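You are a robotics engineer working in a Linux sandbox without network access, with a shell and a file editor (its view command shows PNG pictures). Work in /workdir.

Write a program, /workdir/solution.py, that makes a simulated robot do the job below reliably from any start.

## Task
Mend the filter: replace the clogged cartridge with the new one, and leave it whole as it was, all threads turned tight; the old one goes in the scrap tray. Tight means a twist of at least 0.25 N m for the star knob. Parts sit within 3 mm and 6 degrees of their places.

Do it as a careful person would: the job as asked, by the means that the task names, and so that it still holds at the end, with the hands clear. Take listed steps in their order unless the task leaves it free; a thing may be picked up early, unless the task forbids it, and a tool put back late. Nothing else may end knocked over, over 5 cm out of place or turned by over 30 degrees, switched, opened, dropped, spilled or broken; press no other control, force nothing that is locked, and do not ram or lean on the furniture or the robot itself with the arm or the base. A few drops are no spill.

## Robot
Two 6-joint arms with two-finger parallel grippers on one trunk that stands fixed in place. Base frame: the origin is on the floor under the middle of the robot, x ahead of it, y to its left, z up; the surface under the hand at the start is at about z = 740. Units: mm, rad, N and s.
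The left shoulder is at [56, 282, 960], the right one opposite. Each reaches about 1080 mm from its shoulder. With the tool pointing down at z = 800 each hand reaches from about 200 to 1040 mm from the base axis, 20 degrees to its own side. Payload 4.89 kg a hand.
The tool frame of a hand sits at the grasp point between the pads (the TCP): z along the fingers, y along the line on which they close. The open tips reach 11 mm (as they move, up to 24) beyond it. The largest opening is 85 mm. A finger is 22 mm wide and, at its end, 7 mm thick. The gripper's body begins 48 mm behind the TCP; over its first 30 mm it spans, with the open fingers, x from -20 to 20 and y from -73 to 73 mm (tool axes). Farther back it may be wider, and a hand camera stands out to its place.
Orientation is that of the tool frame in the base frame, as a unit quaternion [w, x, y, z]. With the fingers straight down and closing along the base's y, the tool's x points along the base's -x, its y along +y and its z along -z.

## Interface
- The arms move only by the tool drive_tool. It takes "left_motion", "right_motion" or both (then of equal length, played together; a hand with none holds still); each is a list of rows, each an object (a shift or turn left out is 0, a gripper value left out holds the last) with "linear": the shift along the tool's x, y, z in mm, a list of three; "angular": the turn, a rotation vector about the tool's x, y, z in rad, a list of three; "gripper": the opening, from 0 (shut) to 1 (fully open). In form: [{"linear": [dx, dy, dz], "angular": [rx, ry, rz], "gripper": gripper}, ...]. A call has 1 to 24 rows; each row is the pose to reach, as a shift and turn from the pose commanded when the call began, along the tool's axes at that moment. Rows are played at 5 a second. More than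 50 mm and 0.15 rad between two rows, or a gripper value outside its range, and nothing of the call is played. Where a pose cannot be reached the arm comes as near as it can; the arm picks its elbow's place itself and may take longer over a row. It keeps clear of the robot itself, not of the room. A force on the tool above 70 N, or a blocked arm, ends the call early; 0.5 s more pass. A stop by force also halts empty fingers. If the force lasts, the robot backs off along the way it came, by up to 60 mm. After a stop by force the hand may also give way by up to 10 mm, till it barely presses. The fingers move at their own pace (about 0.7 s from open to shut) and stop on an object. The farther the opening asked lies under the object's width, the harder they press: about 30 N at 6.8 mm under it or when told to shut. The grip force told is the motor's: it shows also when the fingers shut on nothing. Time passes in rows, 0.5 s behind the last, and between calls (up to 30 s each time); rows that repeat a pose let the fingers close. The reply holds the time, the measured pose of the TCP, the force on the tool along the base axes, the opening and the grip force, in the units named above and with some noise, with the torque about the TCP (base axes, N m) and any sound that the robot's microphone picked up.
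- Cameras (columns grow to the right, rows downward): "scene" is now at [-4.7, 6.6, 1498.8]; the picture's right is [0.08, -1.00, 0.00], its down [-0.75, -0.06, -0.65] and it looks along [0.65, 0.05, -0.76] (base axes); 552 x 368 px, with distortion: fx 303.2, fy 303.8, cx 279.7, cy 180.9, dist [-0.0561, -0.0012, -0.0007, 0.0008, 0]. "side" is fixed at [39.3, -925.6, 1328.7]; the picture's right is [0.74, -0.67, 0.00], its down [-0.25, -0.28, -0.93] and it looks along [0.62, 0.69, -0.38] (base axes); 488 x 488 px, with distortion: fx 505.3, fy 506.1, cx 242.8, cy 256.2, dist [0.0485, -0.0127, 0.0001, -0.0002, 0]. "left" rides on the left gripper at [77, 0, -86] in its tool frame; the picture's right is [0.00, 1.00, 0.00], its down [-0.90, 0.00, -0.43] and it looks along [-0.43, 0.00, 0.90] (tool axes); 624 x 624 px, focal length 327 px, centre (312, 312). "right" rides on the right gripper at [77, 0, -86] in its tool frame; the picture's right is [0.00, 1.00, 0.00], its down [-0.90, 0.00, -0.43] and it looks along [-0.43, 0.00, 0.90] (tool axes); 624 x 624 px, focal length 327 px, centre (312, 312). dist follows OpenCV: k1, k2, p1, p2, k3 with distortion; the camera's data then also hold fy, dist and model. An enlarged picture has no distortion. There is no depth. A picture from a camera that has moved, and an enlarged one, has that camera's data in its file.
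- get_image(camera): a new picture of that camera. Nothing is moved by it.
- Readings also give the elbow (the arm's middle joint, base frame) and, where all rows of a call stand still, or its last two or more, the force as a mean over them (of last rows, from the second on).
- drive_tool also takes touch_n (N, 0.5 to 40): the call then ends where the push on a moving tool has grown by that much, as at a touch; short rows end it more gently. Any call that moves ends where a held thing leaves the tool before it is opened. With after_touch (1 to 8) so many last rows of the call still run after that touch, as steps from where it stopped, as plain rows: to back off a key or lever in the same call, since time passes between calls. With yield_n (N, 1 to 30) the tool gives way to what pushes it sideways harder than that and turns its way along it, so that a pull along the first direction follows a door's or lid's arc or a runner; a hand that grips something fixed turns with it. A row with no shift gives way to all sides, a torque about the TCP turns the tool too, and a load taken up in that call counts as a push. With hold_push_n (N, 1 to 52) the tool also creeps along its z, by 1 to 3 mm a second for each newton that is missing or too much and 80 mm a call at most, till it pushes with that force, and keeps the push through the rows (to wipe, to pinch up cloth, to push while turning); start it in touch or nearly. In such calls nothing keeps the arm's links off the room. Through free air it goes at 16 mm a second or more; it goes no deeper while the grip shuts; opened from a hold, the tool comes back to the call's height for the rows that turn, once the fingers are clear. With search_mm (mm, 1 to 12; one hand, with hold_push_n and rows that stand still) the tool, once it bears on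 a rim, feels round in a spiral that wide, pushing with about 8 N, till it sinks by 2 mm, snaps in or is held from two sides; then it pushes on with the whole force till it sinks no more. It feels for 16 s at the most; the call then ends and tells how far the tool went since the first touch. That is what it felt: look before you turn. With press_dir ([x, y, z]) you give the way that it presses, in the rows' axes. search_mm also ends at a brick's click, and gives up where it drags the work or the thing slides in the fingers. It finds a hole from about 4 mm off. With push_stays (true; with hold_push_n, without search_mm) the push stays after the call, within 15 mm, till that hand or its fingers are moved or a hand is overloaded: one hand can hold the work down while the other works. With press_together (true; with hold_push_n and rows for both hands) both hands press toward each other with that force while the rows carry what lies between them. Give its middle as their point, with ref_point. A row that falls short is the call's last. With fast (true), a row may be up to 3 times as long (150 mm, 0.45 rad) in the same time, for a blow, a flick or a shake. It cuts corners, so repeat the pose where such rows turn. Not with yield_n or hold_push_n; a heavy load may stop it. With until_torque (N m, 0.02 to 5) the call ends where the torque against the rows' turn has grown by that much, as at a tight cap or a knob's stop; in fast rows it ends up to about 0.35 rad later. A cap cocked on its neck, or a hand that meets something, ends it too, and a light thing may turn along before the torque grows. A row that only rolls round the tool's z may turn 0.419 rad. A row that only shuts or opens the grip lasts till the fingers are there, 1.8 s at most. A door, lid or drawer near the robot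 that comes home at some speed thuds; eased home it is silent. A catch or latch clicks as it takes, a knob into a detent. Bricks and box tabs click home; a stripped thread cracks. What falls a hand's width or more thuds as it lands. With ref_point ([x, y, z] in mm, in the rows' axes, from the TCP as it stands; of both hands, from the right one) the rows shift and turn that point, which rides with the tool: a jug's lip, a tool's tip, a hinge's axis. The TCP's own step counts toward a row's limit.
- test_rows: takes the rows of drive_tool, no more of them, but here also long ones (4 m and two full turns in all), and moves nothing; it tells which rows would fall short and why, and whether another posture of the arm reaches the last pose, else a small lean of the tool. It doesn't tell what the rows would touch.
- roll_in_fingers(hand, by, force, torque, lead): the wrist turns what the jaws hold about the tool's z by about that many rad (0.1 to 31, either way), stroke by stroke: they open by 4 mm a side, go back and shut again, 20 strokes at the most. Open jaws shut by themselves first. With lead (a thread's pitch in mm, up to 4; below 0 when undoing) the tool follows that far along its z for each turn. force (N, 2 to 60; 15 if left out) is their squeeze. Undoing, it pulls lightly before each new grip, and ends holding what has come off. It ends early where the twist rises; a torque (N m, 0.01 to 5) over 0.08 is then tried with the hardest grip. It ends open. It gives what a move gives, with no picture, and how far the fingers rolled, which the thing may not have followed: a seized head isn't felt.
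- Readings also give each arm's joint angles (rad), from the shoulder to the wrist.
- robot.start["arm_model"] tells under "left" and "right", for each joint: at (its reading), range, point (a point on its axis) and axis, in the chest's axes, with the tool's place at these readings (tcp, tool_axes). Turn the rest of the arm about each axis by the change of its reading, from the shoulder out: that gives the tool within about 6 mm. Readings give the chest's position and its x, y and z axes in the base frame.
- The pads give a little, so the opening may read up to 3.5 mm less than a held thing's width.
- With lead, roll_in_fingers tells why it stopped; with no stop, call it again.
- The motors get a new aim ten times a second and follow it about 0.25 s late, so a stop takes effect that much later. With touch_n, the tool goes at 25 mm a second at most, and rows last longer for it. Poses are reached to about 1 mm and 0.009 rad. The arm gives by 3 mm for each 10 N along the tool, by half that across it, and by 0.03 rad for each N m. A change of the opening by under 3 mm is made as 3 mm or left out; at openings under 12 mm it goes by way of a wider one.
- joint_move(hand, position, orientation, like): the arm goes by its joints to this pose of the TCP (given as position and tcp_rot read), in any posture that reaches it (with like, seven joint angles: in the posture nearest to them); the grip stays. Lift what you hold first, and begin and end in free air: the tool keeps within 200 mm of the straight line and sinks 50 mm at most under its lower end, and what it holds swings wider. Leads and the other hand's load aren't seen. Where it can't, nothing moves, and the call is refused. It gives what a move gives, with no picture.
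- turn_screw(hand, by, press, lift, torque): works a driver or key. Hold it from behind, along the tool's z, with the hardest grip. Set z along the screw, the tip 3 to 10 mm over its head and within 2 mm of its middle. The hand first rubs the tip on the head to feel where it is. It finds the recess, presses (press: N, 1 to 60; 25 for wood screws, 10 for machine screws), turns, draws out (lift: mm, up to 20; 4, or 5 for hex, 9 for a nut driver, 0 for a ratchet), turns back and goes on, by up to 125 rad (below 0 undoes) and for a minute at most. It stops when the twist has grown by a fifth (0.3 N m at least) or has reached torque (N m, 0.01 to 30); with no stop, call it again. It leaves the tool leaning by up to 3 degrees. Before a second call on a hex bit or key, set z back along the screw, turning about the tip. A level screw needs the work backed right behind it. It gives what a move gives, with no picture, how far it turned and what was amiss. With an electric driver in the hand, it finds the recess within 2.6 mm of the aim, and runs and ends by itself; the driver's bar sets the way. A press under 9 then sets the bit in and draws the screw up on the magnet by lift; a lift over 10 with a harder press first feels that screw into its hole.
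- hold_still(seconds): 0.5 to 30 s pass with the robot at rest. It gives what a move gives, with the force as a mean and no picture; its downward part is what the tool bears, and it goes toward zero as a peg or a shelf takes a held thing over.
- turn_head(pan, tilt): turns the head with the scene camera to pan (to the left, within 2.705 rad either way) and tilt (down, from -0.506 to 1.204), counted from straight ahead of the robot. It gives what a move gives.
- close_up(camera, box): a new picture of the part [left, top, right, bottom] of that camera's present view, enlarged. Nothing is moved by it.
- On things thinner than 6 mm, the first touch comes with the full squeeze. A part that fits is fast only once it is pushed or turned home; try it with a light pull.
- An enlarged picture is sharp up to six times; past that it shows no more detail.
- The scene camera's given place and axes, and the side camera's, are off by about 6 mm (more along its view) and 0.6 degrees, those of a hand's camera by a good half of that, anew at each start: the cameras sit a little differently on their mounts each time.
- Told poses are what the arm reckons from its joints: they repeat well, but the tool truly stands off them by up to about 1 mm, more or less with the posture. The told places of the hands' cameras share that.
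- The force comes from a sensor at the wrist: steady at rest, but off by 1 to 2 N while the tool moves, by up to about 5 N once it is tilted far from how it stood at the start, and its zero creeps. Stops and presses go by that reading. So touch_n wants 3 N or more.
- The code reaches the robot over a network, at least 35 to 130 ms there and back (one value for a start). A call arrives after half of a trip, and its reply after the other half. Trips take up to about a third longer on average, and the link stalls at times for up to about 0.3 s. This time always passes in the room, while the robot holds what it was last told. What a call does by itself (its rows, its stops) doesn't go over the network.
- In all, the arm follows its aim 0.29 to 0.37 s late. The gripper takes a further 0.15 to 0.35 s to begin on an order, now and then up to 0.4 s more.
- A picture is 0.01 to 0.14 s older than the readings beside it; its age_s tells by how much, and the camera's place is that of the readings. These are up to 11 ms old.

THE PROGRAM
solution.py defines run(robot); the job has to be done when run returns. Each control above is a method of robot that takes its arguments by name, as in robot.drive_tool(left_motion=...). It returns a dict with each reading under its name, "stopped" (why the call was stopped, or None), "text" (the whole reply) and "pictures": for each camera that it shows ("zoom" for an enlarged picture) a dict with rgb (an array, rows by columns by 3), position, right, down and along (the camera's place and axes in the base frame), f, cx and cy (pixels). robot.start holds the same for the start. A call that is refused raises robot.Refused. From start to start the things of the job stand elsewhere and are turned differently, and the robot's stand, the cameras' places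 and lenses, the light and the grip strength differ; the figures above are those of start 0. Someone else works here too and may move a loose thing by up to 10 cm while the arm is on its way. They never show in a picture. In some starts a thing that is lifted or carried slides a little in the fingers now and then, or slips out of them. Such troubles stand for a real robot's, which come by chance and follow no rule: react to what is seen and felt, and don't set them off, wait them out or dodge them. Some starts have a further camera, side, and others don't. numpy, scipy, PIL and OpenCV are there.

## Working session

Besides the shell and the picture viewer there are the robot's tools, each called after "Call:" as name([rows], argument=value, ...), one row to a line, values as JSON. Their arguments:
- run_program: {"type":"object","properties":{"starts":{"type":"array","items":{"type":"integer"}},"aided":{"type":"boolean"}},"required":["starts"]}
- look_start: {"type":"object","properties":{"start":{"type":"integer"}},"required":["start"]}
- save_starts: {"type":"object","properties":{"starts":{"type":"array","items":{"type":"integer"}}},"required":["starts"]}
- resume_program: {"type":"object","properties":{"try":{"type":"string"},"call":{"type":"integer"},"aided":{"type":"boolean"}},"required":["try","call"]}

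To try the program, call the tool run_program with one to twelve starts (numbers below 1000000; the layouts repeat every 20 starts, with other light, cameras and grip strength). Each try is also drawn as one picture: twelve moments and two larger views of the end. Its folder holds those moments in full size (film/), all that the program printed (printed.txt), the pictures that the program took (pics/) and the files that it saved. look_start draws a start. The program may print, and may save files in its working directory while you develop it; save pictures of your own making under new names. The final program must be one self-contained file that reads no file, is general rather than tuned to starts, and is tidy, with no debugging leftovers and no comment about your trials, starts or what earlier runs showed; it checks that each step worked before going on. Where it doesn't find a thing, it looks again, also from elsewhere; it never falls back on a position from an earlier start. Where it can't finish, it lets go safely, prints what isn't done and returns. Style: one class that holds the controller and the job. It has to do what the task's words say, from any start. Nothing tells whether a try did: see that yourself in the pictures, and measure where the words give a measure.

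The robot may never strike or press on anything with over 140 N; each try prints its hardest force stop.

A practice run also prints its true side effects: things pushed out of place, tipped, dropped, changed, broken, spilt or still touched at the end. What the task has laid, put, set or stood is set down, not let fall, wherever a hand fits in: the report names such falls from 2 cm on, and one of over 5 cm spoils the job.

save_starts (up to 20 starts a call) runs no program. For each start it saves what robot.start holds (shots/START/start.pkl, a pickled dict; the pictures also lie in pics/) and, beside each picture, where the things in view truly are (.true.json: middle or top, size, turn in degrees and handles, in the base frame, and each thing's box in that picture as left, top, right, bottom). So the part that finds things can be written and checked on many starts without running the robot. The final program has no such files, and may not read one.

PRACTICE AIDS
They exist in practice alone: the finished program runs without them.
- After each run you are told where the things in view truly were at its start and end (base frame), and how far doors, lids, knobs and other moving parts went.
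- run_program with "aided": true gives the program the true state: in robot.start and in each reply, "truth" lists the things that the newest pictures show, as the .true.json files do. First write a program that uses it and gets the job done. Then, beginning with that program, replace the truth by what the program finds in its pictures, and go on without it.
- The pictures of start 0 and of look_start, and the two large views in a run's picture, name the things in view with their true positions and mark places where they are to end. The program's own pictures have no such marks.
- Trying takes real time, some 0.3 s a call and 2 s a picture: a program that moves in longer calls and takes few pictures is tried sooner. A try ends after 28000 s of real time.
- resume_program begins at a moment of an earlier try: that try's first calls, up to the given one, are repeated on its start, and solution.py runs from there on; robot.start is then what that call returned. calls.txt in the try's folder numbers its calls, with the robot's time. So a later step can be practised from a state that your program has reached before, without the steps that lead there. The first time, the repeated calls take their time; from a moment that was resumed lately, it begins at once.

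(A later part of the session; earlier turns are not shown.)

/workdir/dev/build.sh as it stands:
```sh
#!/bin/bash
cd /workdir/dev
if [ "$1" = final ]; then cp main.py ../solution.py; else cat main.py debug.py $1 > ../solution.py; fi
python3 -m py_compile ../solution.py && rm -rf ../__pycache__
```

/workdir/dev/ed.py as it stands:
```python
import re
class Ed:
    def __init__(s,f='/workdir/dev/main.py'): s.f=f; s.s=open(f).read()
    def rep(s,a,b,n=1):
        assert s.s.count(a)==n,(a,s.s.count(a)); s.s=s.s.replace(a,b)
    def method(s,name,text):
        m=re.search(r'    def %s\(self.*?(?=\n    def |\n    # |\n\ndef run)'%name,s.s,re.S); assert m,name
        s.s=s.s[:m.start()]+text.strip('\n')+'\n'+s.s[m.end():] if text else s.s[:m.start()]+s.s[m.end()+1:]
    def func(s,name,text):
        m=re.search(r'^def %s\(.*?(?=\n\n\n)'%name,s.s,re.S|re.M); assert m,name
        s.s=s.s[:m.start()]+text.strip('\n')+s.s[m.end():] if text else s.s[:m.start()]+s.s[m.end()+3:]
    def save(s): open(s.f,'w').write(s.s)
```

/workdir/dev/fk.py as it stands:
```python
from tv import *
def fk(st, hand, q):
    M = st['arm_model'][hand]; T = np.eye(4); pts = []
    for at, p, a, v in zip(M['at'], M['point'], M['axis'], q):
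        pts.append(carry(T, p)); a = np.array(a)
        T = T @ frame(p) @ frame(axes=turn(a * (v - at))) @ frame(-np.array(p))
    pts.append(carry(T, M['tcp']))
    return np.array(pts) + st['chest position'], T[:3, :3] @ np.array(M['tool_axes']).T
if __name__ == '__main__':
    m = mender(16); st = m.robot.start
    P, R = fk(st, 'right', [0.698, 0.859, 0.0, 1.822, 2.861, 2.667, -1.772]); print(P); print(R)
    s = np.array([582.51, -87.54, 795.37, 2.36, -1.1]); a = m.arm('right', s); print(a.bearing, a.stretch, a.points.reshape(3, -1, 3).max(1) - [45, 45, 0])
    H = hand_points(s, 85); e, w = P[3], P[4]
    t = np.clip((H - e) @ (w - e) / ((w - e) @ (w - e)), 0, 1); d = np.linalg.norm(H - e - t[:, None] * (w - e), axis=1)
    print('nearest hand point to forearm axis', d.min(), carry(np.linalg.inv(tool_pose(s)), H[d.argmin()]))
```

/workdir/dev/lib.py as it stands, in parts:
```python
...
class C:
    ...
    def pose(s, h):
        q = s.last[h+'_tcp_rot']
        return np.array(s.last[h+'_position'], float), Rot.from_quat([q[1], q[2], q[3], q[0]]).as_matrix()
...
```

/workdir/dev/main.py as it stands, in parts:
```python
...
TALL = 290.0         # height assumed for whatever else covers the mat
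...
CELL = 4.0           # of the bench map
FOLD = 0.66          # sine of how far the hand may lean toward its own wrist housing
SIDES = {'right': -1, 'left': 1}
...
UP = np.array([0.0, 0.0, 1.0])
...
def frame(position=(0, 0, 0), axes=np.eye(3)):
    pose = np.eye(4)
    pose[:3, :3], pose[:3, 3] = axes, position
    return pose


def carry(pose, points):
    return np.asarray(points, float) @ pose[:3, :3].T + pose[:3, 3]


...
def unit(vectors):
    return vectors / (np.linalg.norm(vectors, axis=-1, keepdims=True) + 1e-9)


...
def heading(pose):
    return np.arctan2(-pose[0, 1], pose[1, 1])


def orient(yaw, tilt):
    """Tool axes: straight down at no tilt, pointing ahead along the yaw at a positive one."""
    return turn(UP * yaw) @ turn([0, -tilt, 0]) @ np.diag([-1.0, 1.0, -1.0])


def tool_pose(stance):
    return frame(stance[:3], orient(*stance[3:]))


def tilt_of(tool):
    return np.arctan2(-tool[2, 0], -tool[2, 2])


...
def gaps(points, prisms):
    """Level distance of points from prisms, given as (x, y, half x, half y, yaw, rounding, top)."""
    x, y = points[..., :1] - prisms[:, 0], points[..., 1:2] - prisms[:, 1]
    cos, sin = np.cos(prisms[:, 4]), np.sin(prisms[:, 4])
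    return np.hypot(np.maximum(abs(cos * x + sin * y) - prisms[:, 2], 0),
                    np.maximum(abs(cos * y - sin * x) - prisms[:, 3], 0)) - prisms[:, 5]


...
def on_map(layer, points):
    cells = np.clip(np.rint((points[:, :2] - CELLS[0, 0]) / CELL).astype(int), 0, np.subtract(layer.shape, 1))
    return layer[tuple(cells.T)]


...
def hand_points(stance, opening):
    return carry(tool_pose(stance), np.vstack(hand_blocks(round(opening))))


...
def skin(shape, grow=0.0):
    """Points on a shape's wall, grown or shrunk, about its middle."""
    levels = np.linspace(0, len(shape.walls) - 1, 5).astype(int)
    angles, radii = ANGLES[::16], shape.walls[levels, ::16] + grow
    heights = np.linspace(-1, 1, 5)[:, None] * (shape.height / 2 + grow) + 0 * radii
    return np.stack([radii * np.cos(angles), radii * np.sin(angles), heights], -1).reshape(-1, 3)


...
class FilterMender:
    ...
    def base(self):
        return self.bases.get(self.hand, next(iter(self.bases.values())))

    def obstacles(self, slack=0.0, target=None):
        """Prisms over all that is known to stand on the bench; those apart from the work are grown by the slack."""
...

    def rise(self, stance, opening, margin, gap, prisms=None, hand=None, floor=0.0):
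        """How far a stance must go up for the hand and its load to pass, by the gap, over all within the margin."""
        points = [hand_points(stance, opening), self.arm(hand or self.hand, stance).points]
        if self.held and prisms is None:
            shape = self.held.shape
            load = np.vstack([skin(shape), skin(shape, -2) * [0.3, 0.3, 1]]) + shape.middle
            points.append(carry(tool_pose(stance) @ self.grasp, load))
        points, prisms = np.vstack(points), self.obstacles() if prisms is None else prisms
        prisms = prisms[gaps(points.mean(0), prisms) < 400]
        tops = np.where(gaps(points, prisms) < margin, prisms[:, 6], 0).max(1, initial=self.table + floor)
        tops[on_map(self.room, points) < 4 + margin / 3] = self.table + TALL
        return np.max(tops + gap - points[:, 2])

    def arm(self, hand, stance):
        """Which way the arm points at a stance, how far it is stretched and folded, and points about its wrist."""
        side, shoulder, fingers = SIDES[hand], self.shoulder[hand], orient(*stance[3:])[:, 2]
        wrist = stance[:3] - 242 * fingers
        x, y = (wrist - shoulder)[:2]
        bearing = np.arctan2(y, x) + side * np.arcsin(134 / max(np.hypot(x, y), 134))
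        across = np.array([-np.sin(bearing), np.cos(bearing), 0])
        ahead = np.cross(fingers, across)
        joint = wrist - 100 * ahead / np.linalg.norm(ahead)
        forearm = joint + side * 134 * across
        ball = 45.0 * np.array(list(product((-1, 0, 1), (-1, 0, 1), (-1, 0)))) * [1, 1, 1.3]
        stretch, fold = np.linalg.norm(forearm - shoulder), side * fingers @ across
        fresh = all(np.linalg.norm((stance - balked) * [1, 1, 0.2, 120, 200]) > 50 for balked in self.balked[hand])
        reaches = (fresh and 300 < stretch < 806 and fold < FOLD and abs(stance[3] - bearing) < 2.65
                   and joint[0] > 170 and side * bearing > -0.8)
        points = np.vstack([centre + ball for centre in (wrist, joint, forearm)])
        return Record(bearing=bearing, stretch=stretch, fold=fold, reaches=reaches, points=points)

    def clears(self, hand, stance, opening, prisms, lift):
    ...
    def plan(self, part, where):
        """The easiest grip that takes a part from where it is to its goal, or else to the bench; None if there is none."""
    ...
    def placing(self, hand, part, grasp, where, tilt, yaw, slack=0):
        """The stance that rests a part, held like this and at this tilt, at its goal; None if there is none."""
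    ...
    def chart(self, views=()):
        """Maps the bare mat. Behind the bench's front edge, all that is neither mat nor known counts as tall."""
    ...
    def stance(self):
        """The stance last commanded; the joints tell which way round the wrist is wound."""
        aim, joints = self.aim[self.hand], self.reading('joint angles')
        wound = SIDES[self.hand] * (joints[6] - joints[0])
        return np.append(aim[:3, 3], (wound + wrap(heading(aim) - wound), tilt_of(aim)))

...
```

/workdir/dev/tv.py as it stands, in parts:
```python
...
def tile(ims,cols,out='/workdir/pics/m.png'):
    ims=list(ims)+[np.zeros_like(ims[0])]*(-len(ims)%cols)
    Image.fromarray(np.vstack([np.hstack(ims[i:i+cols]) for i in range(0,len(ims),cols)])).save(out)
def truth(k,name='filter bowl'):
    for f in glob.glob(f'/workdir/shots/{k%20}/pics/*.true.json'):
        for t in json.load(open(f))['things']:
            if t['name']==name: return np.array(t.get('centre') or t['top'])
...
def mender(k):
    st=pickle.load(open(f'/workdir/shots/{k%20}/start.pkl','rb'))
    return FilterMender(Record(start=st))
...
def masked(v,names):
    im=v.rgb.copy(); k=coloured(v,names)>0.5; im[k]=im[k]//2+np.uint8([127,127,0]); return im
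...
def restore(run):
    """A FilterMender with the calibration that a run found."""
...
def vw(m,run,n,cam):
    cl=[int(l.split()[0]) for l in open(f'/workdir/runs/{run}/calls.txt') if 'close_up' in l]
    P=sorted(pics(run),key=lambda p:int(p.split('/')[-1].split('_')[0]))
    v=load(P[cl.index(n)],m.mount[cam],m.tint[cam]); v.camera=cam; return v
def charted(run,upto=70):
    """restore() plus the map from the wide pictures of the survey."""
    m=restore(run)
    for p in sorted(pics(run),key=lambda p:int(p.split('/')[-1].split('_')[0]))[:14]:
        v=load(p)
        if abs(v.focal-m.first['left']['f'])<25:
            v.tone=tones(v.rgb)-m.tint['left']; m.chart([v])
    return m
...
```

Call:
run_program(starts=[16,17,21,23,28,31], aided=true)

```text
start 16: the program ran to its end; ended at 1135 s after 355 calls; force stops 0; side effects: none; picture: runs/030_start16/film.png
truly, at the start (base frame, mm): new cartridge middle [680.0, -250.0, 769.0], turned 93.0 degrees; filter bowl middle [740.0, -50.0, 837.0], turned -90.0 degrees; sealing collar middle [740.0, -50.0, 894.0], turned -90.0 degrees; star knob middle [740.0, -50.0, 911.0], turned -90.0 degrees; scrap top [770.0, 230.0, 744.0], turned -90.0 degrees; scrap tray middle [770.0, 230.0, 755.0], turned -90.0 degrees
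truly, at the end (base frame, mm): new cartridge middle [740.0, -50.0, 813.0], turned 108.0 degrees; filter bowl middle [740.0, -50.0, 837.0], turned -89.0 degrees; sealing collar middle [740.0, -51.0, 894.0], turned -13.0 degrees; star knob middle [740.0, -50.0, 911.0], turned 147.0 degrees; clogged cartridge middle [771.0, 231.0, 773.0], turned -72.0 degrees; scrap top [770.0, 230.0, 744.0], turned -90.0 degrees
The filter is mended.

start 17: the program ran to its end; ended at 1174 s after 387 calls; force stops 0; side effects: none; picture: runs/030_start17/film.png
truly, at the start (base frame, mm): new cartridge middle [717.0, -173.0, 769.0], turned -96.0 degrees; filter bowl middle [790.0, 0.0, 837.0], turned -90.0 degrees; sealing collar middle [790.0, 0.0, 894.0], turned -90.0 degrees; star knob middle [790.0, 0.0, 911.0], turned -90.0 degrees; scrap top [820.0, 280.0, 744.0], turned -90.0 degrees
truly, at the end (base frame, mm): new cartridge middle [790.0, 0.0, 813.0], turned -74.0 degrees; filter bowl middle [791.0, 0.0, 837.0], turned -91.0 degrees; sealing collar middle [790.0, 0.0, 894.0], turned -87.0 degrees; star knob middle [790.0, 0.0, 911.0], turned 42.0 degrees; clogged cartridge middle [820.0, 280.0, 773.0], turned -76.0 degrees; scrap top [820.0, 280.0, 744.0], turned -90.0 degrees
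The filter is mended.

start 21: the program ran to its end; ended at 1064 s after 376 calls; force stops 0; side effects: none; picture: runs/030_start21/film.png
truly, at the start (base frame, mm): new cartridge middle [704.0, -72.0, 769.0], turned 140.0 degrees; filter bowl middle [790.0, 50.0, 837.0], turned -90.0 degrees; sealing collar middle [790.0, 50.0, 894.0], turned -90.0 degrees; star knob middle [790.0, 50.0, 911.0], turned -90.0 degrees; scrap top [820.0, 330.0, 744.0], turned -90.0 degrees
truly, at the end (base frame, mm): new cartridge middle [791.0, 50.0, 813.0], turned 157.0 degrees; filter bowl middle [790.0, 50.0, 837.0], turned -94.0 degrees; sealing collar middle [790.0, 50.0, 894.0], turned -20.0 degrees; star knob middle [790.0, 50.0, 911.0], turned 4.0 degrees; clogged cartridge middle [821.0, 330.0, 773.0], turned -9.0 degrees; scrap top [820.0, 330.0, 744.0], turned -90.0 degrees
The filter is mended.

start 23: the program ran to its end; ended at 1274 s after 443 calls; force stops 0; side effects: none; picture: runs/030_start23/film.png
truly, at the start (base frame, mm): new cartridge middle [551.0, 43.0, 769.0], turned 83.0 degrees; filter bowl middle [740.0, 50.0, 837.0], turned -90.0 degrees; sealing collar middle [740.0, 50.0, 894.0], turned -90.0 degrees; star knob middle [740.0, 50.0, 911.0], turned -90.0 degrees; scrap top [770.0, 330.0, 744.0], turned -90.0 degrees
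truly, at the end (base frame, mm): new cartridge middle [741.0, 50.0, 813.0], turned 32.0 degrees; filter bowl middle [740.0, 50.0, 837.0], turned -95.0 degrees; sealing collar middle [741.0, 50.0, 894.0], turned -94.0 degrees; star knob middle [740.0, 50.0, 911.0], turned -86.0 degrees; clogged cartridge middle [770.0, 330.0, 773.0], turned -70.0 degrees; scrap top [770.0, 330.0, 744.0], turned -90.0 degrees
The filter is mended.

start 28: the program ran to its end; ended at 1103 s after 376 calls; force stops 0; side effects: none; picture: runs/030_start28/film.png
truly, at the start (base frame, mm): new cartridge middle [643.0, -306.0, 769.0], turned -25.0 degrees; filter bowl middle [690.0, -50.0, 837.0], turned -90.0 degrees; sealing collar middle [690.0, -50.0, 894.0], turned -90.0 degrees; star knob middle [690.0, -50.0, 911.0], turned -90.0 degrees; scrap top [720.0, 230.0, 744.0], turned -90.0 degrees; leaflet middle [891.0, -374.0, 873.0], turned -97.0 degrees
truly, at the end (base frame, mm): new cartridge middle [691.0, -50.0, 813.0], turned -3.0 degrees; filter bowl middle [691.0, -50.0, 837.0], turned -58.0 degrees; sealing collar middle [690.0, -50.0, 894.0], turned -89.0 degrees; star knob middle [690.0, -50.0, 911.0], turned 25.0 degrees; clogged cartridge middle [722.0, 231.0, 773.0], turned -74.0 degrees; scrap top [720.0, 230.0, 744.0], turned -90.0 degrees
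The filter is mended.

start 31: the program ran to its end; ended at 1128 s after 374 calls; force stops 0; side effects: none; picture: runs/030_start31/film.png
truly, at the start (base frame, mm): new cartridge middle [558.0, -253.0, 769.0], turned -132.0 degrees; filter bowl middle [690.0, 0.0, 837.0], turned -90.0 degrees; sealing collar middle [690.0, 0.0, 894.0], turned -90.0 degrees; star knob middle [690.0, 0.0, 911.0], turned -90.0 degrees; scrap top [720.0, 280.0, 744.0], turned -90.0 degrees; scrap tray middle [720.0, 280.0, 755.0], turned -90.0 degrees
truly, at the end (base frame, mm): new cartridge middle [690.0, 0.0, 813.0], turned -111.0 degrees; filter bowl middle [690.0, -1.0, 837.0], turned -136.0 degrees; sealing collar middle [690.0, 0.0, 894.0], turned -171.0 degrees; star knob middle [690.0, 0.0, 911.0], turned 58.0 degrees; clogged cartridge middle [720.0, 279.0, 773.0], turned -90.0 degrees; scrap top [720.0, 280.0, 744.0], turned -90.0 degrees
The filter is mended.
```

```bash
cd /workdir/dev && ./build.sh final; for d in ../runs/030_* ../runs/026_start{7,12}; do echo "== $d"; grep -E "FAIL|SHORT|work_free|feel_for|NONE|Traceback" $d/log.txt | grep -v "slipped out" | sed 's/  */ /g' | cut -c1-130 | head -8; done; awk 'length($0) > 120 {print FNR": "$0}' main.py; python3 - <<'EOF'
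import ast, re
src = open('/workdir/dev/main.py').read(); tree = ast.parse(src)
names = [n.name for n in ast.walk(tree) if isinstance(n, ast.FunctionDef)] + [t.id for n in tree.body if isinstance(n, ast.Assign) for t in n.targets]
print('unused:', [n for n in names if len(re.findall(r'\b' + n + r'\b', src)) < 2])
for f in ast.walk(tree):
    if isinstance(f, ast.FunctionDef):
        st = {n.id for n in ast.walk(f) if isinstance(n, ast.Name) and isinstance(n.ctx, ast.Store)} | {a.arg for a in f.args.args}
        ld = {n.id for n in ast.walk(f) if isinstance(n, ast.Name) and isinstance(n.ctx, ast.Load)}
        if st - ld - {'_', 'self'}: print(f.name, st - ld - {'_', 'self'})
EOF
```

```text
== ../runs/030_start16
== ../runs/030_start17
 work_free spacer sleeve t 537.4 n 159 right
 work_free spacer sleeve t 582.3 n 175 right
 work_free spacer sleeve t 629.9 n 191 right
 fit new cartridge 1 NONE edges 0.06 fill 0.00 [ 717.8 -174.82 769.68] lean 0.000 err [-32.2 55.18 0.68] tilt 0 n 257 cpu 0.1
== ../runs/030_start21
 fit clogged cartridge 1 NONE edges 0.85 fill 0.44 [821.47 194.86 883.45] lean 1.572 err [-1.53 -0.14 1.45] tilt 90 n 213 cpu 0.1
 fit clogged cartridge 1 NONE edges 0.77 fill 0.40 [821.56 194.85 883.24] lean 1.566 err [-1.44 -0.15 1.24] tilt 90 n 214 cpu 1.6
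== ../runs/030_start23
== ../runs/030_start28
 fit swarf magnet 1 NONE edges 0.07 fill 0.00 [467.91 -7.03 746.58] lean 0.000 err [ 27.91 -43.03 0.58] tilt 0 n 246 cpu 0.1
== ../runs/030_start31
== ../runs/026_start7
 fit star knob 3 NONE edges 0.37 fill 0.87 [ 607.17 -110.56 764.14] lean 2.066 err [ 48.17 -11.56 5.14] tilt 90 n 85 cpu 8.6
 fit star knob 3 NONE edges 0.19 fill 0.59 [1023.74 212.54 763.87] lean 1.969 err [464.74 311.54 4.87] tilt 90 n 94 cpu 9.4
 work_free spacer sleeve t 663.1 n 207 right
 work_free spacer sleeve t 709.4 n 224 right
== ../runs/026_start12
 work_free star knob t 382.9 n 84 left
 fit star knob 3 NONE edges 0.34 fill 0.89 [609.02 63.91 761.04] lean 1.644 err [ 48.02 -35.09 2.04] tilt 90 n 100 cpu 8.2
 fit star knob 3 NONE edges 0.31 fill 0.94 [1033.52 332.37 759.04] lean 2.032 err [472.52 233.37 0.04] tilt 90 n 106 cpu 9.6
 fit new cartridge 1 NONE edges 0.23 fill 0.03 [466.17 -33.13 770.63] lean 0.001 err [-79.83 -1.13 1.63] tilt 0 n 269 cpu 0.1
 fit spacer sleeve 1 NONE edges 0.25 fill 0.00 [533.58 23.85 752.08] lean 0.002 err [27.58 57.85 3.08] tilt 0 n 307 cpu 0.1
 fit spacer sleeve 1 NONE edges 0.29 fill 0.02 [534.77 23.3 750.57] lean 0.004 err [28.77 57.3 1.57] tilt 0 n 310 cpu 0.1
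145:     fingers = [(11, half + 8, tip - 10, tip), (11, half + 14, tip - 38, tip - 10), (18, 45 + opening / 3, -48, tip - 38)]
147:     boxes += [((-19, 19), (-73, 73), (-80, -48)), ((62, 110), (-18, 18), (-125, -76)), ((38, 62), (-8, 8), (-140, -100)),
381:     knob = max((fit(KNOB, knob @ frame(axes=turn(UP * spin)), moved, (2, 2, 2, 0.002, 0.002, 0.3), 4.0) for spin in SPINS),
401:             fits.append(Record(pose=pose, score=edges * min(1.0, fill / 0.75) ** 2 * (lowest(part.shape, pose) > floor)))
524:                 if not any(self.look(item) for _ in self.visit(middle(item), (20, 0, 80 + item.shape.size), options, 2)):
652:                    for slacks in ((0, 4), (15,)) for tilt in resting_tilts(part, upright_tilt(self.grasp)) for slack in slacks)
811:             prisms += [(x, y, a, b, yaw, slack, self.table + top) for a, b, top in ((42, 62, 11), (37, 37, 50), (12, 63, 37))]
860:         """The easiest grip that takes a part from where it is to its goal, or else to the bench; None if there is none."""
937:                     if room is prisms or lean(hang) < 1.2 or self.can_stand(posed(part, frame(spot - low) @ hang), room):
969:         return self.view(camera, self.call('close_up', camera=camera, box=[int(edge) for edge in box])['pictures']['zoom'])
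989:         """Squares up a measured pose that is all but upright, and slides it along a ray onto what it all but rests on."""
1004:         """Stands the hand with a point at an offset in the tool frame, or farther off, for up to so many (yaw, tilt)."""
1101:         """The pose of a thing that lies near a spot any way up, on the bench or on something; None if it isn't there."""
1107:         if pose is None or any(np.linalg.norm(carry(pose, part.shape.middle) - middle(other)) < 9 for other in self.parts
1124:         grid = np.stack(np.meshgrid(spot[0] + across, spot[1] + across, self.table + np.array(heights), indexing='ij'), -1)
unused: ['run', '__init__']
```

```bash
cd /workdir/dev && grep -B12 -A3 "fit clogged cartridge 1 NONE" ../runs/030_start21/log.txt | sed 's/  */ /g' | cut -c1-150 | head -16; cat > t_c.py <<'EOF'
from tv import *
run='030_start21'; m = restore(run)
for cam in ('left','right'):
    v = vw(m, run, 213, cam)
    if abs(v.told[1,3]) > 0: break
import json
print(v.j.get('camera'))
ims=[v.rgb, masked(v, m.old.colours)]
tile(ims, 2)
t = v.tone[200:420:40, 200:420:40].reshape(-1,3); print(t[::3])
EOF
python3 t_c.py; grep -h "fit clogged" ../runs/0{25,26,30}*/log.txt | awk '{for(i=1;i<=NF;i++) if($i=="fill") print $3, $(i+1)}' | sort -k2 -n | head -12 | tr '\n' ';'
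```

```text
 fit star knob 1 OK edges 0.87 fill 0.95 [686.99 82.15 754.84] lean 0.006 err [-1.01 0.15 1.84] tilt 0 n 182 cpu 0.1
 fit sealing collar 1 OK edges 0.86 fill 0.99 [680.85 151.64 746.3 ] lean 0.008 err [-1.15 0.64 2.3 ] tilt 0 n 185 cpu 0.1
 fit filter bowl 1 OK edges 0.64 fill 1.00 [579.96 -7.6 794.86] lean 0.002 err [-1.04 0.4 1.86] tilt 0 n 187 cpu 0.1
 fit spacer sleeve 1 OK edges 0.87 fill 0.93 [579.01 119.33 752.28] lean 0.003 err [-1.99 0.33 3.28] tilt 0 n 190 cpu 0.1
 fit swarf magnet 1 OK edges 0.82 fill 1.00 [644.34 263.92 748.63] lean 0.008 err [-1.66 -0.08 2.63] tilt 0 n 193 cpu 0.1
 fit new cartridge 1 OK edges 0.79 fill 0.95 [703.03 -71.81 770.77] lean 0.002 err [-0.97 0.19 1.77] tilt 0 n 195 cpu 0.1
 find clogged cartridge t 602.1 n 195 left
 views_of [816. 188. 770.14] 0.0 t 605.4 n 197 left
 fit clogged cartridge 3 OK edges 0.65 fill 0.86 [823.28 193.95 762.56] lean 1.573 err [-0.72 -0.05 -0.44] tilt 90 n 204 cpu 4.0
 plan clogged cartridge tray -> left [808.5 181.21 770.78 0.71 0.6 ] 62.0 bench cpu 0.1
 fit clogged cartridge 1 OK edges 0.81 fill 0.78 [821.52 193.15 765.19] lean 1.568 err [-2.48 -0.85 2.19] tilt 90 n 208 cpu 0.1
 set_down clogged cartridge bench t 640.7 n 211 left
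 fit clogged cartridge 1 NONE edges 0.85 fill 0.44 [821.47 194.86 883.45] lean 1.572 err [-1.53 -0.14 1.45] tilt 90 n 213 cpu 0.1
 fit clogged cartridge 1 NONE edges 0.77 fill 0.40 [821.56 194.85 883.24] lean 1.566 err [-1.44 -0.15 1.24] tilt 90 n 214 cpu 1.6
 call 218 drive_tool {'touch_n': 4} t 660.3 [ 774.7 -181.1 809.5] F [-1.8, 0.2, -1.7] w 45.2 rdest press of base, trunk or arm so far: 57 N;stops so f
 call 219 drive_tool {'touch_n': 8} t 662.5 [ 777. -185. 810.5] F [-2.4, 0.2, -1.3] w 45.2 rdest press of base, trunk or arm so far: 57 N;stops so far
None
[[ 0.14 -0.01 -0.41]
 [ 0.06  0.   -0.47]
 [ 0.14 -0.   -0.38]
 [ 0.3  -0.03 -1.35]
 [ 0.14 -0.   -0.41]
 [ 0.3  -0.01 -1.11]
 [ 0.15  0.   -0.38]
 [ 0.13  0.01 -0.48]
 [ 0.18  0.01 -0.34]
 [ 0.16  0.02 -0.51]
 [ 0.3  -0.02 -0.08]
 [ 0.18  0.02 -0.51]]
cartridge 0.40;cartridge 0.44;cartridge 0.53;cartridge 0.53;cartridge 0.67;cartridge 0.73;cartridge 0.75;cartridge 0.75;cartridge 0.78;cartridge 0.84;cartridge 0.85;cartridge 0.86;
```

View /workdir/pics/m.png

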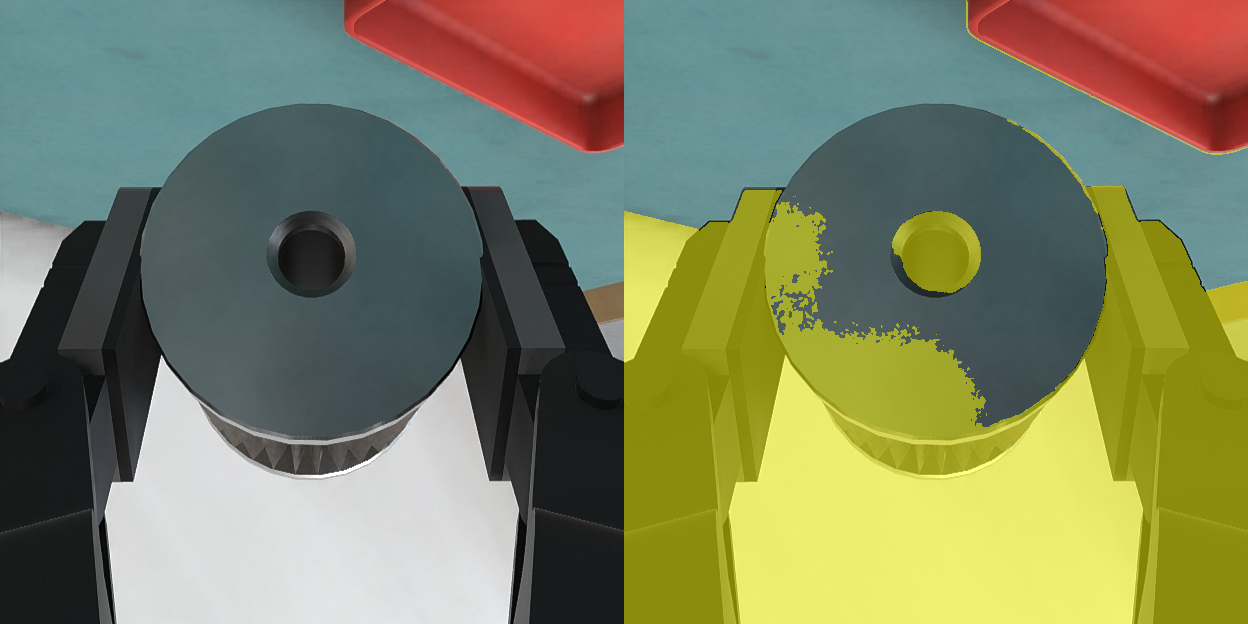

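```bash
cd /workdir/dev && for f in ../runs/0{1,2,3}*/log.txt; do l=$(grep -m1 "press of base" $f | sed 's/  */ /g' | cut -c1-175); [ -n "$l" ] && echo "$(basename $(dirname $f)) $l"; done; grep -A14 "fit clogged cartridge 1 NONE edges 0.77" ../runs/030_start21/log.txt | sed 's/  */ /g' | cut -c1-260 | tail -13 | head -6; grep -n "hardest press\|leant" -r ../runs/030_start21/calls.txt | head -3
```

```text
026_start16  call 68 drive_tool {} t 366.8 [ 741.1 -104.7 870.1] F [-150.2, -52.3, 39.5] w 49.5 eard: thud, thud;hardest press of base, trunk or arm so far: 428 N;stops so far: 1, the har
028_start1  call 20 drive_tool {} t 36.0 [ 738.5 -388.5 861.5] F [69.1, -142.7, 116.0] w 27.3 rdest press of base, trunk or arm so far: 257 N;stops so far: 1, the hardest at 460 N;stoppe
030_start21  call 218 drive_tool {'touch_n': 4} t 660.3 [ 774.7 -181.1 809.5] F [-1.8, 0.2, -1.7] w 45.2 rdest press of base, trunk or arm so far: 57 N;stops so far: 1;stopped in row 16 (
030_start31  call 210 drive_tool {'touch_n': 4} t 691.1 [ 545.4 -133.7 767. ] F [1.4, 1.7, 1.4] w 21.2 hardest press of base, trunk or arm so far: 45 N;stops so far: 1;stopped in row 15 (
 call 219 drive_tool {'touch_n': 8} t 662.5 [ 777. -185. 810.5] F [-2.4, 0.2, -1.3] w 45.2 rdest press of base, trunk or arm so far: 57 N;stops so far: 2;stopped in row 9 (left hand): the arm was blocked (hand on something outside); the commanded pose is now t
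 fit clogged cartridge 1 OK edges 0.80 fill 0.99 [ 776.89 -192.57 769.75] lean 0.012 err [0.89 0.43 0.75] tilt 180 n 222 cpu 0.1
 plan clogged cartridge tray -> left [ 773.96 -190.63 792.35 -0.56 0.45] 62.0 tray cpu 0.1
 fit clogged cartridge 1 OK edges 0.80 fill 0.97 [ 774.79 -192.86 771.11] lean 0.005 err [-1.21 0.14 2.11] tilt 180 n 226 cpu 0.1
 set_down clogged cartridge tray t 680.3 n 229 left
 fit clogged cartridge 1 OK edges 0.76 fill 0.93 [ 775.31 -193.39 890.46] lean 0.004 err [-0.69 0.61 1.46] tilt 180 n 231 cpu 0.1
```

```bash
cd /workdir/dev && grep -B9 -A4 -m1 "press of base" ../runs/030_start31/log.txt | sed 's/  */ /g' | cut -c1-280; cat > ../solution.py <<'EOF'
def run(robot):
    print([l for l in robot.start['text'].split('\n') if not l.startswith(('chest', 'head')) and 'torque' not in l])
    robot.hold_still(seconds=0.5)
EOF
```

```text
 fit filter bowl 1 OK edges 0.61 fill 1.00 [563.82 136.98 795.38] lean 0.004 err [-0.18 0.98 2.38] tilt 0 n 182 cpu 0.1
 fit new cartridge 1 OK edges 0.80 fill 0.92 [ 556.29 -252. 770.31] lean 0.003 err [-1.71 1. 1.31] tilt 0 n 186 cpu 0.1
 find spacer sleeve t 623.0 n 186 right
 views_of [ 584. -164. 749.94] 0.0 t 626.5 n 188 right
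 fit spacer sleeve 3 OK edges 0.66 fill 1.00 [ 585.57 -164.39 751.01] lean 1.580 err [-0.43 0.61 0.01] tilt 90 n 195 cpu 4.0
 plan spacer sleeve bench -> left [ 599.49 -156.22 767.6 -2.61 0.7 ] 38.0 bench cpu 0.2
 fit spacer sleeve 1 OK edges 0.80 fill 0.93 [ 588.92 -163.34 753.67] lean 1.576 err [2.92 1.66 2.67] tilt 90 n 201 cpu 0.1
 set_down spacer sleeve bench t 671.3 n 204 left
 fit spacer sleeve 1 OK edges 0.74 fill 0.98 [ 588.96 -162.85 873.06] lean 1.584 err [1.96 2.15 2.06] tilt 90 n 206 cpu 0.1
 call 210 drive_tool {'touch_n': 4} t 691.1 [ 545.4 -133.7 767. ] F [1.4, 1.7, 1.4] w 21.2 hardest press of base, trunk or arm so far: 45 N;stops so far: 1;stopped in row 15 (left hand): the arm was blocked (hand on something outside); the commanded pose is now the measured one
 fit spacer sleeve 1 OK edges 0.84 fill 1.00 [ 533.83 -140.33 752.41] lean 0.003 err [2.83 1.67 2.41] tilt 180 n 213 cpu 0.1
bring swarf magnet bench t 694.3 n 213 left
 plan swarf magnet bench -> left [690.23 1.09 867.72 -0.41 0. ] 54.0 bench cpu 0.2
 fit swarf magnet 1 OK edges 0.69 fill 0.92 [689.94 1.21 850.82] lean 0.003 err [-0.06 1.21 2.82] tilt 0 n 216 cpu 0.1
```

Call:
resume_program(try="030_start31", call=210, aided=true)

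```text
start 31: the program ran to its end; ended at 692 s after 1 calls; force stops 0; side effects: of spacer is still touched; picture: runs/031_start31/film.png
truly, at the start (base frame, mm): new cartridge middle [558.0, -253.0, 769.0], turned -132.0 degrees; filter bowl middle [690.0, 0.0, 837.0], turned -90.0 degrees; sealing collar middle [690.0, 0.0, 894.0], turned -90.0 degrees; star knob middle [690.0, 0.0, 911.0], turned -90.0 degrees; scrap top [720.0, 280.0, 744.0], turned -90.0 degrees; scrap tray middle [720.0, 280.0, 755.0], turned -90.0 degrees
truly, at the end (base frame, mm): new cartridge middle [558.0, -253.0, 769.0], turned -132.0 degrees; swarf magnet middle [690.0, 0.0, 848.0], turned -90.0 degrees; spacer sleeve middle [531.0, -142.0, 750.0], turned 163.0 degrees; filter bowl middle [564.0, 136.0, 793.0], turned -128.0 degrees; sealing collar middle [612.0, -58.0, 744.0], turned -172.0 degrees; star knob middle [532.0, 9.0, 753.0], turned -21.0 degrees; clogged cartridge middle [690.0, 0.0, 813.0], turned -90.0 degrees; scrap top [720.0, 280.0, 744.0], turned -90.0 degrees; leaflet middle [835.0, -368.0, 873.0], turned -94.0 degrees; scrap tray middle [720.0, 280.0, 755.0], turned -90.0 degrees
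['t: 691.1', 'left_position: [545.8, -133.6, 767.1]', 'left_tcp_rot: [-0.409, -0.228, 0.876, -0.113]', 'left_contact_force: [1.4, 1.7, 1.4]', 'left_gripper_width: 21.2', 'left_grasp_force: 36.2', 'left_joint angles: [0.449, 1.028, 0.0, 1.084, 1.515, 0.883, 0.738]', 'left_elbow: [384.9, 255.9, 1179.9]', 'right_position: [420.3, -620.1, 1150.3]', 'right_tcp_rot: [0.002, 0.2, 0.98, 0.0]', 'right_contact_force: [-0.4, -0.5, -0.3]', 'right_gripper_width: 85.3', 'right_grasp_force: 0.0', 'right_joint angles: [-0.838, -0.243, 0.0, 1.765, 1.524, 1.569, -0.438]', 'right_elbow: [-2.9, -339.2, 1372.1]', "left joints allow a turn about the tool's z of: [3.665, -2.269]", 'the left wrist leant on something, up to 55 N', 'hardest press of base, trunk or arm so far: 45 N', 'stops so far: 1', 'stopped in row 15 (left hand): the arm was blocked (hand on something outside); the commanded pose is now the measured one']
```

Call:
resume_program(try="030_start21", call=218, aided=true)

```text
start 21: the program ran to its end; ended at 661 s after 1 calls; force stops 0; side effects: of old is still touched; picture: runs/032_start21/film.png
truly, at the start (base frame, mm): new cartridge middle [704.0, -72.0, 769.0], turned 140.0 degrees; filter bowl middle [790.0, 50.0, 837.0], turned -90.0 degrees; sealing collar middle [790.0, 50.0, 894.0], turned -90.0 degrees; star knob middle [790.0, 50.0, 911.0], turned -90.0 degrees; scrap top [820.0, 330.0, 744.0], turned -90.0 degrees
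truly, at the end (base frame, mm): new cartridge middle [704.0, -72.0, 769.0], turned 140.0 degrees; spacer sleeve middle [581.0, 119.0, 749.0], turned -90.0 degrees; filter bowl middle [581.0, -8.0, 793.0], turned -100.0 degrees; sealing collar middle [682.0, 151.0, 744.0], turned -14.0 degrees; star knob middle [688.0, 82.0, 753.0], turned -62.0 degrees; clogged cartridge middle [775.0, -189.0, 789.0], turned -19.0 degrees; scrap top [820.0, 330.0, 744.0], turned -90.0 degrees; leaflet middle [1018.0, -201.0, 873.0], turned -84.0 degrees
['t: 660.3', 'left_position: [774.8, -181.1, 809.8]', 'left_tcp_rot: [-0.345, -0.576, 0.67, -0.316]', 'left_contact_force: [-1.8, 0.2, -1.7]', 'left_gripper_width: 45.2', 'left_grasp_force: 27.3', 'left_joint angles: [0.339, 1.204, 0.0, 0.892, 2.405, 0.632, 1.915]', 'left_elbow: [432.0, 280.9, 1112.0]', 'right_position: [419.5, -619.4, 1151.5]', 'right_tcp_rot: [0.0, 0.198, 0.98, -0.002]', 'right_contact_force: [0.3, 0.5, -0.5]', 'right_gripper_width: 85.1', 'right_grasp_force: 0.0', 'right_joint angles: [-0.836, -0.243, 0.0, 1.761, 1.518, 1.574, -0.435]', 'right_elbow: [-3.2, -339.9, 1372.9]', "left joints allow a turn about the tool's z of: [4.887, -1.047]", 'the left wrist leant on something, up to 64 N', 'hardest press of base, trunk or arm so far: 57 N', 'stops so far: 1', 'stopped in row 16 (left hand): the arm was blocked (hand on something outside); the commanded pose is now the measured one']
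```

```bash
cd /workdir/dev && ./build.sh final; ls -d ../runs/03[12]*
```

```text
../runs/031_start31
../runs/032_start21
```

```bash
cd /workdir/dev && cat > t_w.py <<'EOF'
from fk import *
for k, q, rod in ((31, [0.449, 1.028, 0.0, 1.084, 1.515, 0.883, 0.738], (690, 0, 911)), (21, [0.339, 1.204, 0.0, 0.892, 2.405, 0.632, 1.915], (790, 50, 911))):
    m = mender(k); P, R = fk(m.robot.start, 'left', q); print(k); print(P[3:])
    T = frame(P[-1], R); s = np.append(P[-1], (heading(T), tilt_of(T))); a = m.arm('left', s)
    print('model', a.points.reshape(3, -1, 3).max(1) - [45, 45, 0], s, a.bearing)
    for name, e, w in (('forearm', P[3], P[4]), ('w1', P[4], P[5]), ('w2', P[5], P[6])):
        t = np.clip((rod - e) @ (w - e) / ((w - e) @ (w - e)), -0.7, 1.5); print(name, 'rod tip dist %.0f at t %.2f' % (np.linalg.norm(rod - e - t * (w - e)), t), 'len %.0f' % np.linalg.norm(w - e))
EOF
python3 t_w.py; python3 -c "
from PIL import Image
import glob
a=[Image.open(sorted(glob.glob(f'/workdir/runs/{r}/film.png'))[0]) for r in ('031_start31','032_start21')]
im=Image.new('RGB',(1280,400))
for i,x in enumerate(a): im.paste(x.crop((0,600,640,1000)),(640*i,0))
im.save('/workdir/pics/m.png')"
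```

```text
31
[[ 384.76  255.93 1179.5 ]
 [ 687.42  110.12  977.53]
 [ 632.3    -4.34  977.52]
 [ 640.13  -78.52  857.41]
 [ 545.38 -133.02  766.61]]
model [[707.54 -41.62 921.26]
 [633.32  -5.75 977.88]
 [691.63 114.9  977.88]] [ 545.38 -133.02  766.61    0.51   -0.88] -0.4501797988573927
forearm rod tip dist 103 at t 1.20 len 392
w1 rod tip dist 83 at t 0.77 len 127
w2 rod tip dist 67 at t 0.41 len 141
21
[[ 431.75  281.65 1112.36]
 [ 751.55  168.94  915.85]
 [ 709.38   49.08  915.88]
 [ 789.36  -64.65  889.98]
 [ 775.39 -181.2   810.08]]
model [[802.95  16.9  946.32]
 [712.38  48.74 918.34]
 [756.83 175.15 918.34]] [ 775.39 -181.2   810.08    1.43   -0.97] -0.3381080849102981
forearm rod tip dist 105 at t 1.17 len 392
w1 rod tip dist 76 at t 0.78 len 127
w2 rod tip dist 67 at t 0.32 len 141
```

View /workdir/pics/m.png

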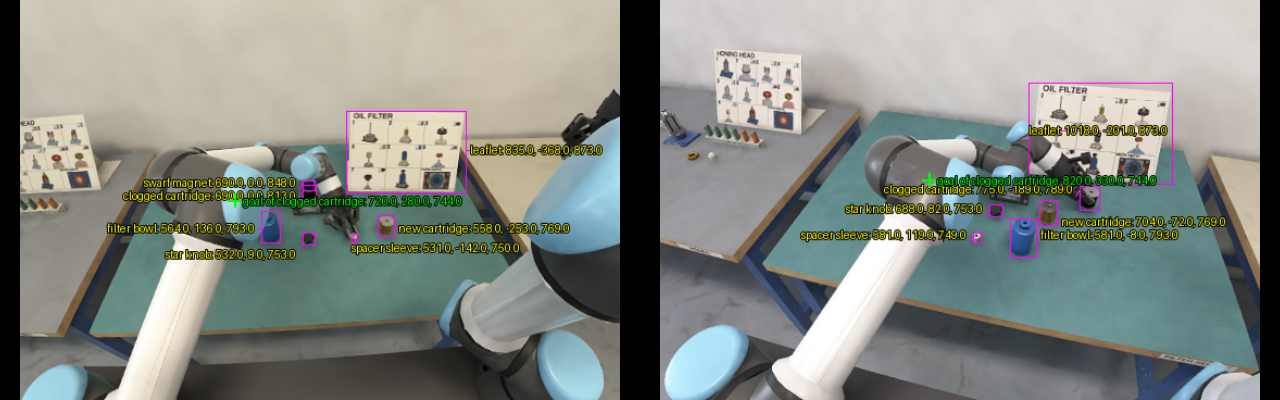

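```bash
cd /workdir/dev && cat > p6.py <<'EOF'
from ed import Ed
e = Ed()
e.rep('''FOLD = 0.66 ''', '''GIRTH = 60.0         # radius of the forearm and the wrist joints
FOLD = 0.66 ''')
e.method('rise', '''    def rise(self, stance, opening, margin, gap, prisms=None, hand=None, floor=0.0):
        """How far a stance must go up for arm, hand and load to pass, by the gap, over all within the margin."""
        spine = self.arm(hand or self.hand, stance).spine
        points = [spine - UP * GIRTH, hand_points(stance, opening)]
        if self.held and prisms is None:
            shape = self.held.shape
            load = np.vstack([skin(shape) * [scale, scale, 1] for scale in (1.0, 0.5)]) + shape.middle
            points.append(carry(tool_pose(stance) @ self.grasp, load))
        points, prisms = np.vstack(points), self.obstacles() if prisms is None else prisms
        girth = GIRTH * (np.arange(len(points)) < len(spine))
        prisms = prisms[gaps(np.vstack([stance[:3], spine]), prisms).min(0) < 200]
        tops = np.where(gaps(points, prisms) < margin + girth[:, None], prisms[:, 6], 0)
        tops = tops.max(1, initial=self.table + floor)
        tops[on_map(self.room, points) < 4 + margin / 3 + girth] = self.table + TALL
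        return np.max(tops + gap - points[:, 2])
''')
e.method('arm', '''    def arm(self, hand, stance):
        """Which way the arm points at a stance, how far it is stretched and folded, and points from wrist to elbow."""
        side, shoulder, fingers = SIDES[hand], self.shoulder[hand], orient(*stance[3:])[:, 2]
        wrist = stance[:3] - 242 * fingers
        x, y = (wrist - shoulder)[:2]
        bearing = np.arctan2(y, x) + side * np.arcsin(134 / max(np.hypot(x, y), 134))
        across = np.array([-np.sin(bearing), np.cos(bearing), 0])
        joint = wrist - 100 * unit(np.cross(fingers, across))
        forearm = joint + side * 134 * across
        stretch, fold = np.linalg.norm(forearm - shoulder), side * fingers @ across
        bend = np.sqrt(max(408 ** 2 - stretch ** 2 / 4, 0))
        elbow = (shoulder + forearm) / 2 + bend * np.cross(unit(forearm - shoulder), across)
        spine = np.vstack([np.linspace(wrist, joint, 3), np.linspace(joint, forearm, 4), np.linspace(forearm, elbow, 9)])
        fresh = all(np.linalg.norm((stance - balked) * [1, 1, 0.2, 120, 200]) > 50 for balked in self.balked[hand])
        reaches = (fresh and 300 < stretch < 806 and fold < FOLD and abs(stance[3] - bearing) < 2.65
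                   and joint[0] > 170 and side * bearing > -0.8)
        return Record(bearing=bearing, stretch=stretch, fold=fold, reaches=reaches, spine=spine)
''')
e.save()
EOF
python3 p6.py && cat > t_w2.py <<'EOF'
from tv import *
for run, s in (('030_start31', [545.38,-133.02,766.61,0.51,-0.88]), ('030_start21', [775.39,-181.2,810.08,1.43,-0.97])):
    m = charted(run); m.hand = 'left'; m.room[:] = 500
    for p in (m.knob, m.collar, m.bowl, m.sleeve): p.pose = None
    s = np.array(s); print(m.rise(s, 40, 3., 1.2), m.arm('left', s).spine[-1])
# normal jobs: can every part still be planned to its goal, in all layouts?
import time
for k in range(20):
    run = sorted(glob.glob(f'/workdir/runs/02[56]_start{k}'))
    if not run: continue
    m = charted(run[-1].split('/')[-1]); out = []
    m.tray.pose = frame(m.base()[:3,3] + (30, 280, 0)); c = truth(k, 'new cartridge'); m.new.pose = frame((*c[:2], m.table)); m.chart()
    for hand in ('left',):
        m.hand = hand
        for part, where in [(p, 'bench') for p in m.stack] + [(m.old, 'tray'), (m.new, 'rod')] + [(p, 'rod') for p in m.stack[::-1]]:
            pl = m.plan(part, where)
            if pl is None: out.append('NONE'); break
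            m.hand = pl.hand; g = np.linalg.inv(tool_pose(pl.stance)) @ part.pose
            st = m.placing(pl.hand, part, g, pl.goal, pl.stance[4], pl.stance[3]); part.pose = tool_pose(st) @ g; part.pose[:3,:3] = np.eye(3)
            out.append(pl.hand[0] + ('' if pl.goal == where else '!') + ('%.2f' % pl.stance[4] if pl.stance[4] else ''))
    print(k, *out)
EOF
OMP_NUM_THREADS=1 python3 t_w2.py
```

```text
52.859423103943755 [ 371.47  269.6  1176.12]
39.36931234852386 [ 417.44  294.35 1110.96]
0 l l l l l l0.45 l0.45 l l l l l
1 l l0.30 l l l l0.45 l0.45 l l l l l
2 r r r r r r0.45 r0.45 r r r r r
3 l l l l l l0.45 l0.45 l l l0.30 l l
4 l l l l l l0.45 l0.45 l l l0.30 l l
5 r r r r r r0.45 r0.45 r r r r r
6 l l0.30 l l l l0.45 l0.45 l l l l l
7 l l l l l l0.45 l0.45 l l l l l
8 l l l l l l0.45 l0.45 l l l l l
9 l l l l l l0.45 l0.45 l l l l l
10 l l l l l l0.45 l0.45 l l l l l
11 l l l l l l0.45 l0.45 l l l l l
12 l l l l l l0.45 l0.45 l l l l l
13 l l l l l l0.45 l0.45 l l0.30 l l l
14 l l l l l l0.45 l0.45 l0.30 l l l l
15 l l l l l l0.45 l0.45 l l l l l
16 l l0.30 l0.30 l0.30 l l0.45 l0.45 l l l l l
17 l l0.30 l0.30 l0.30 l0.30 l0.45 l0.45 l l l l l
18 l l0.30 l l l l0.45 r0.45 r r r r r
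19 l l l l l l0.45 l0.45 l0.30 l l l l
```

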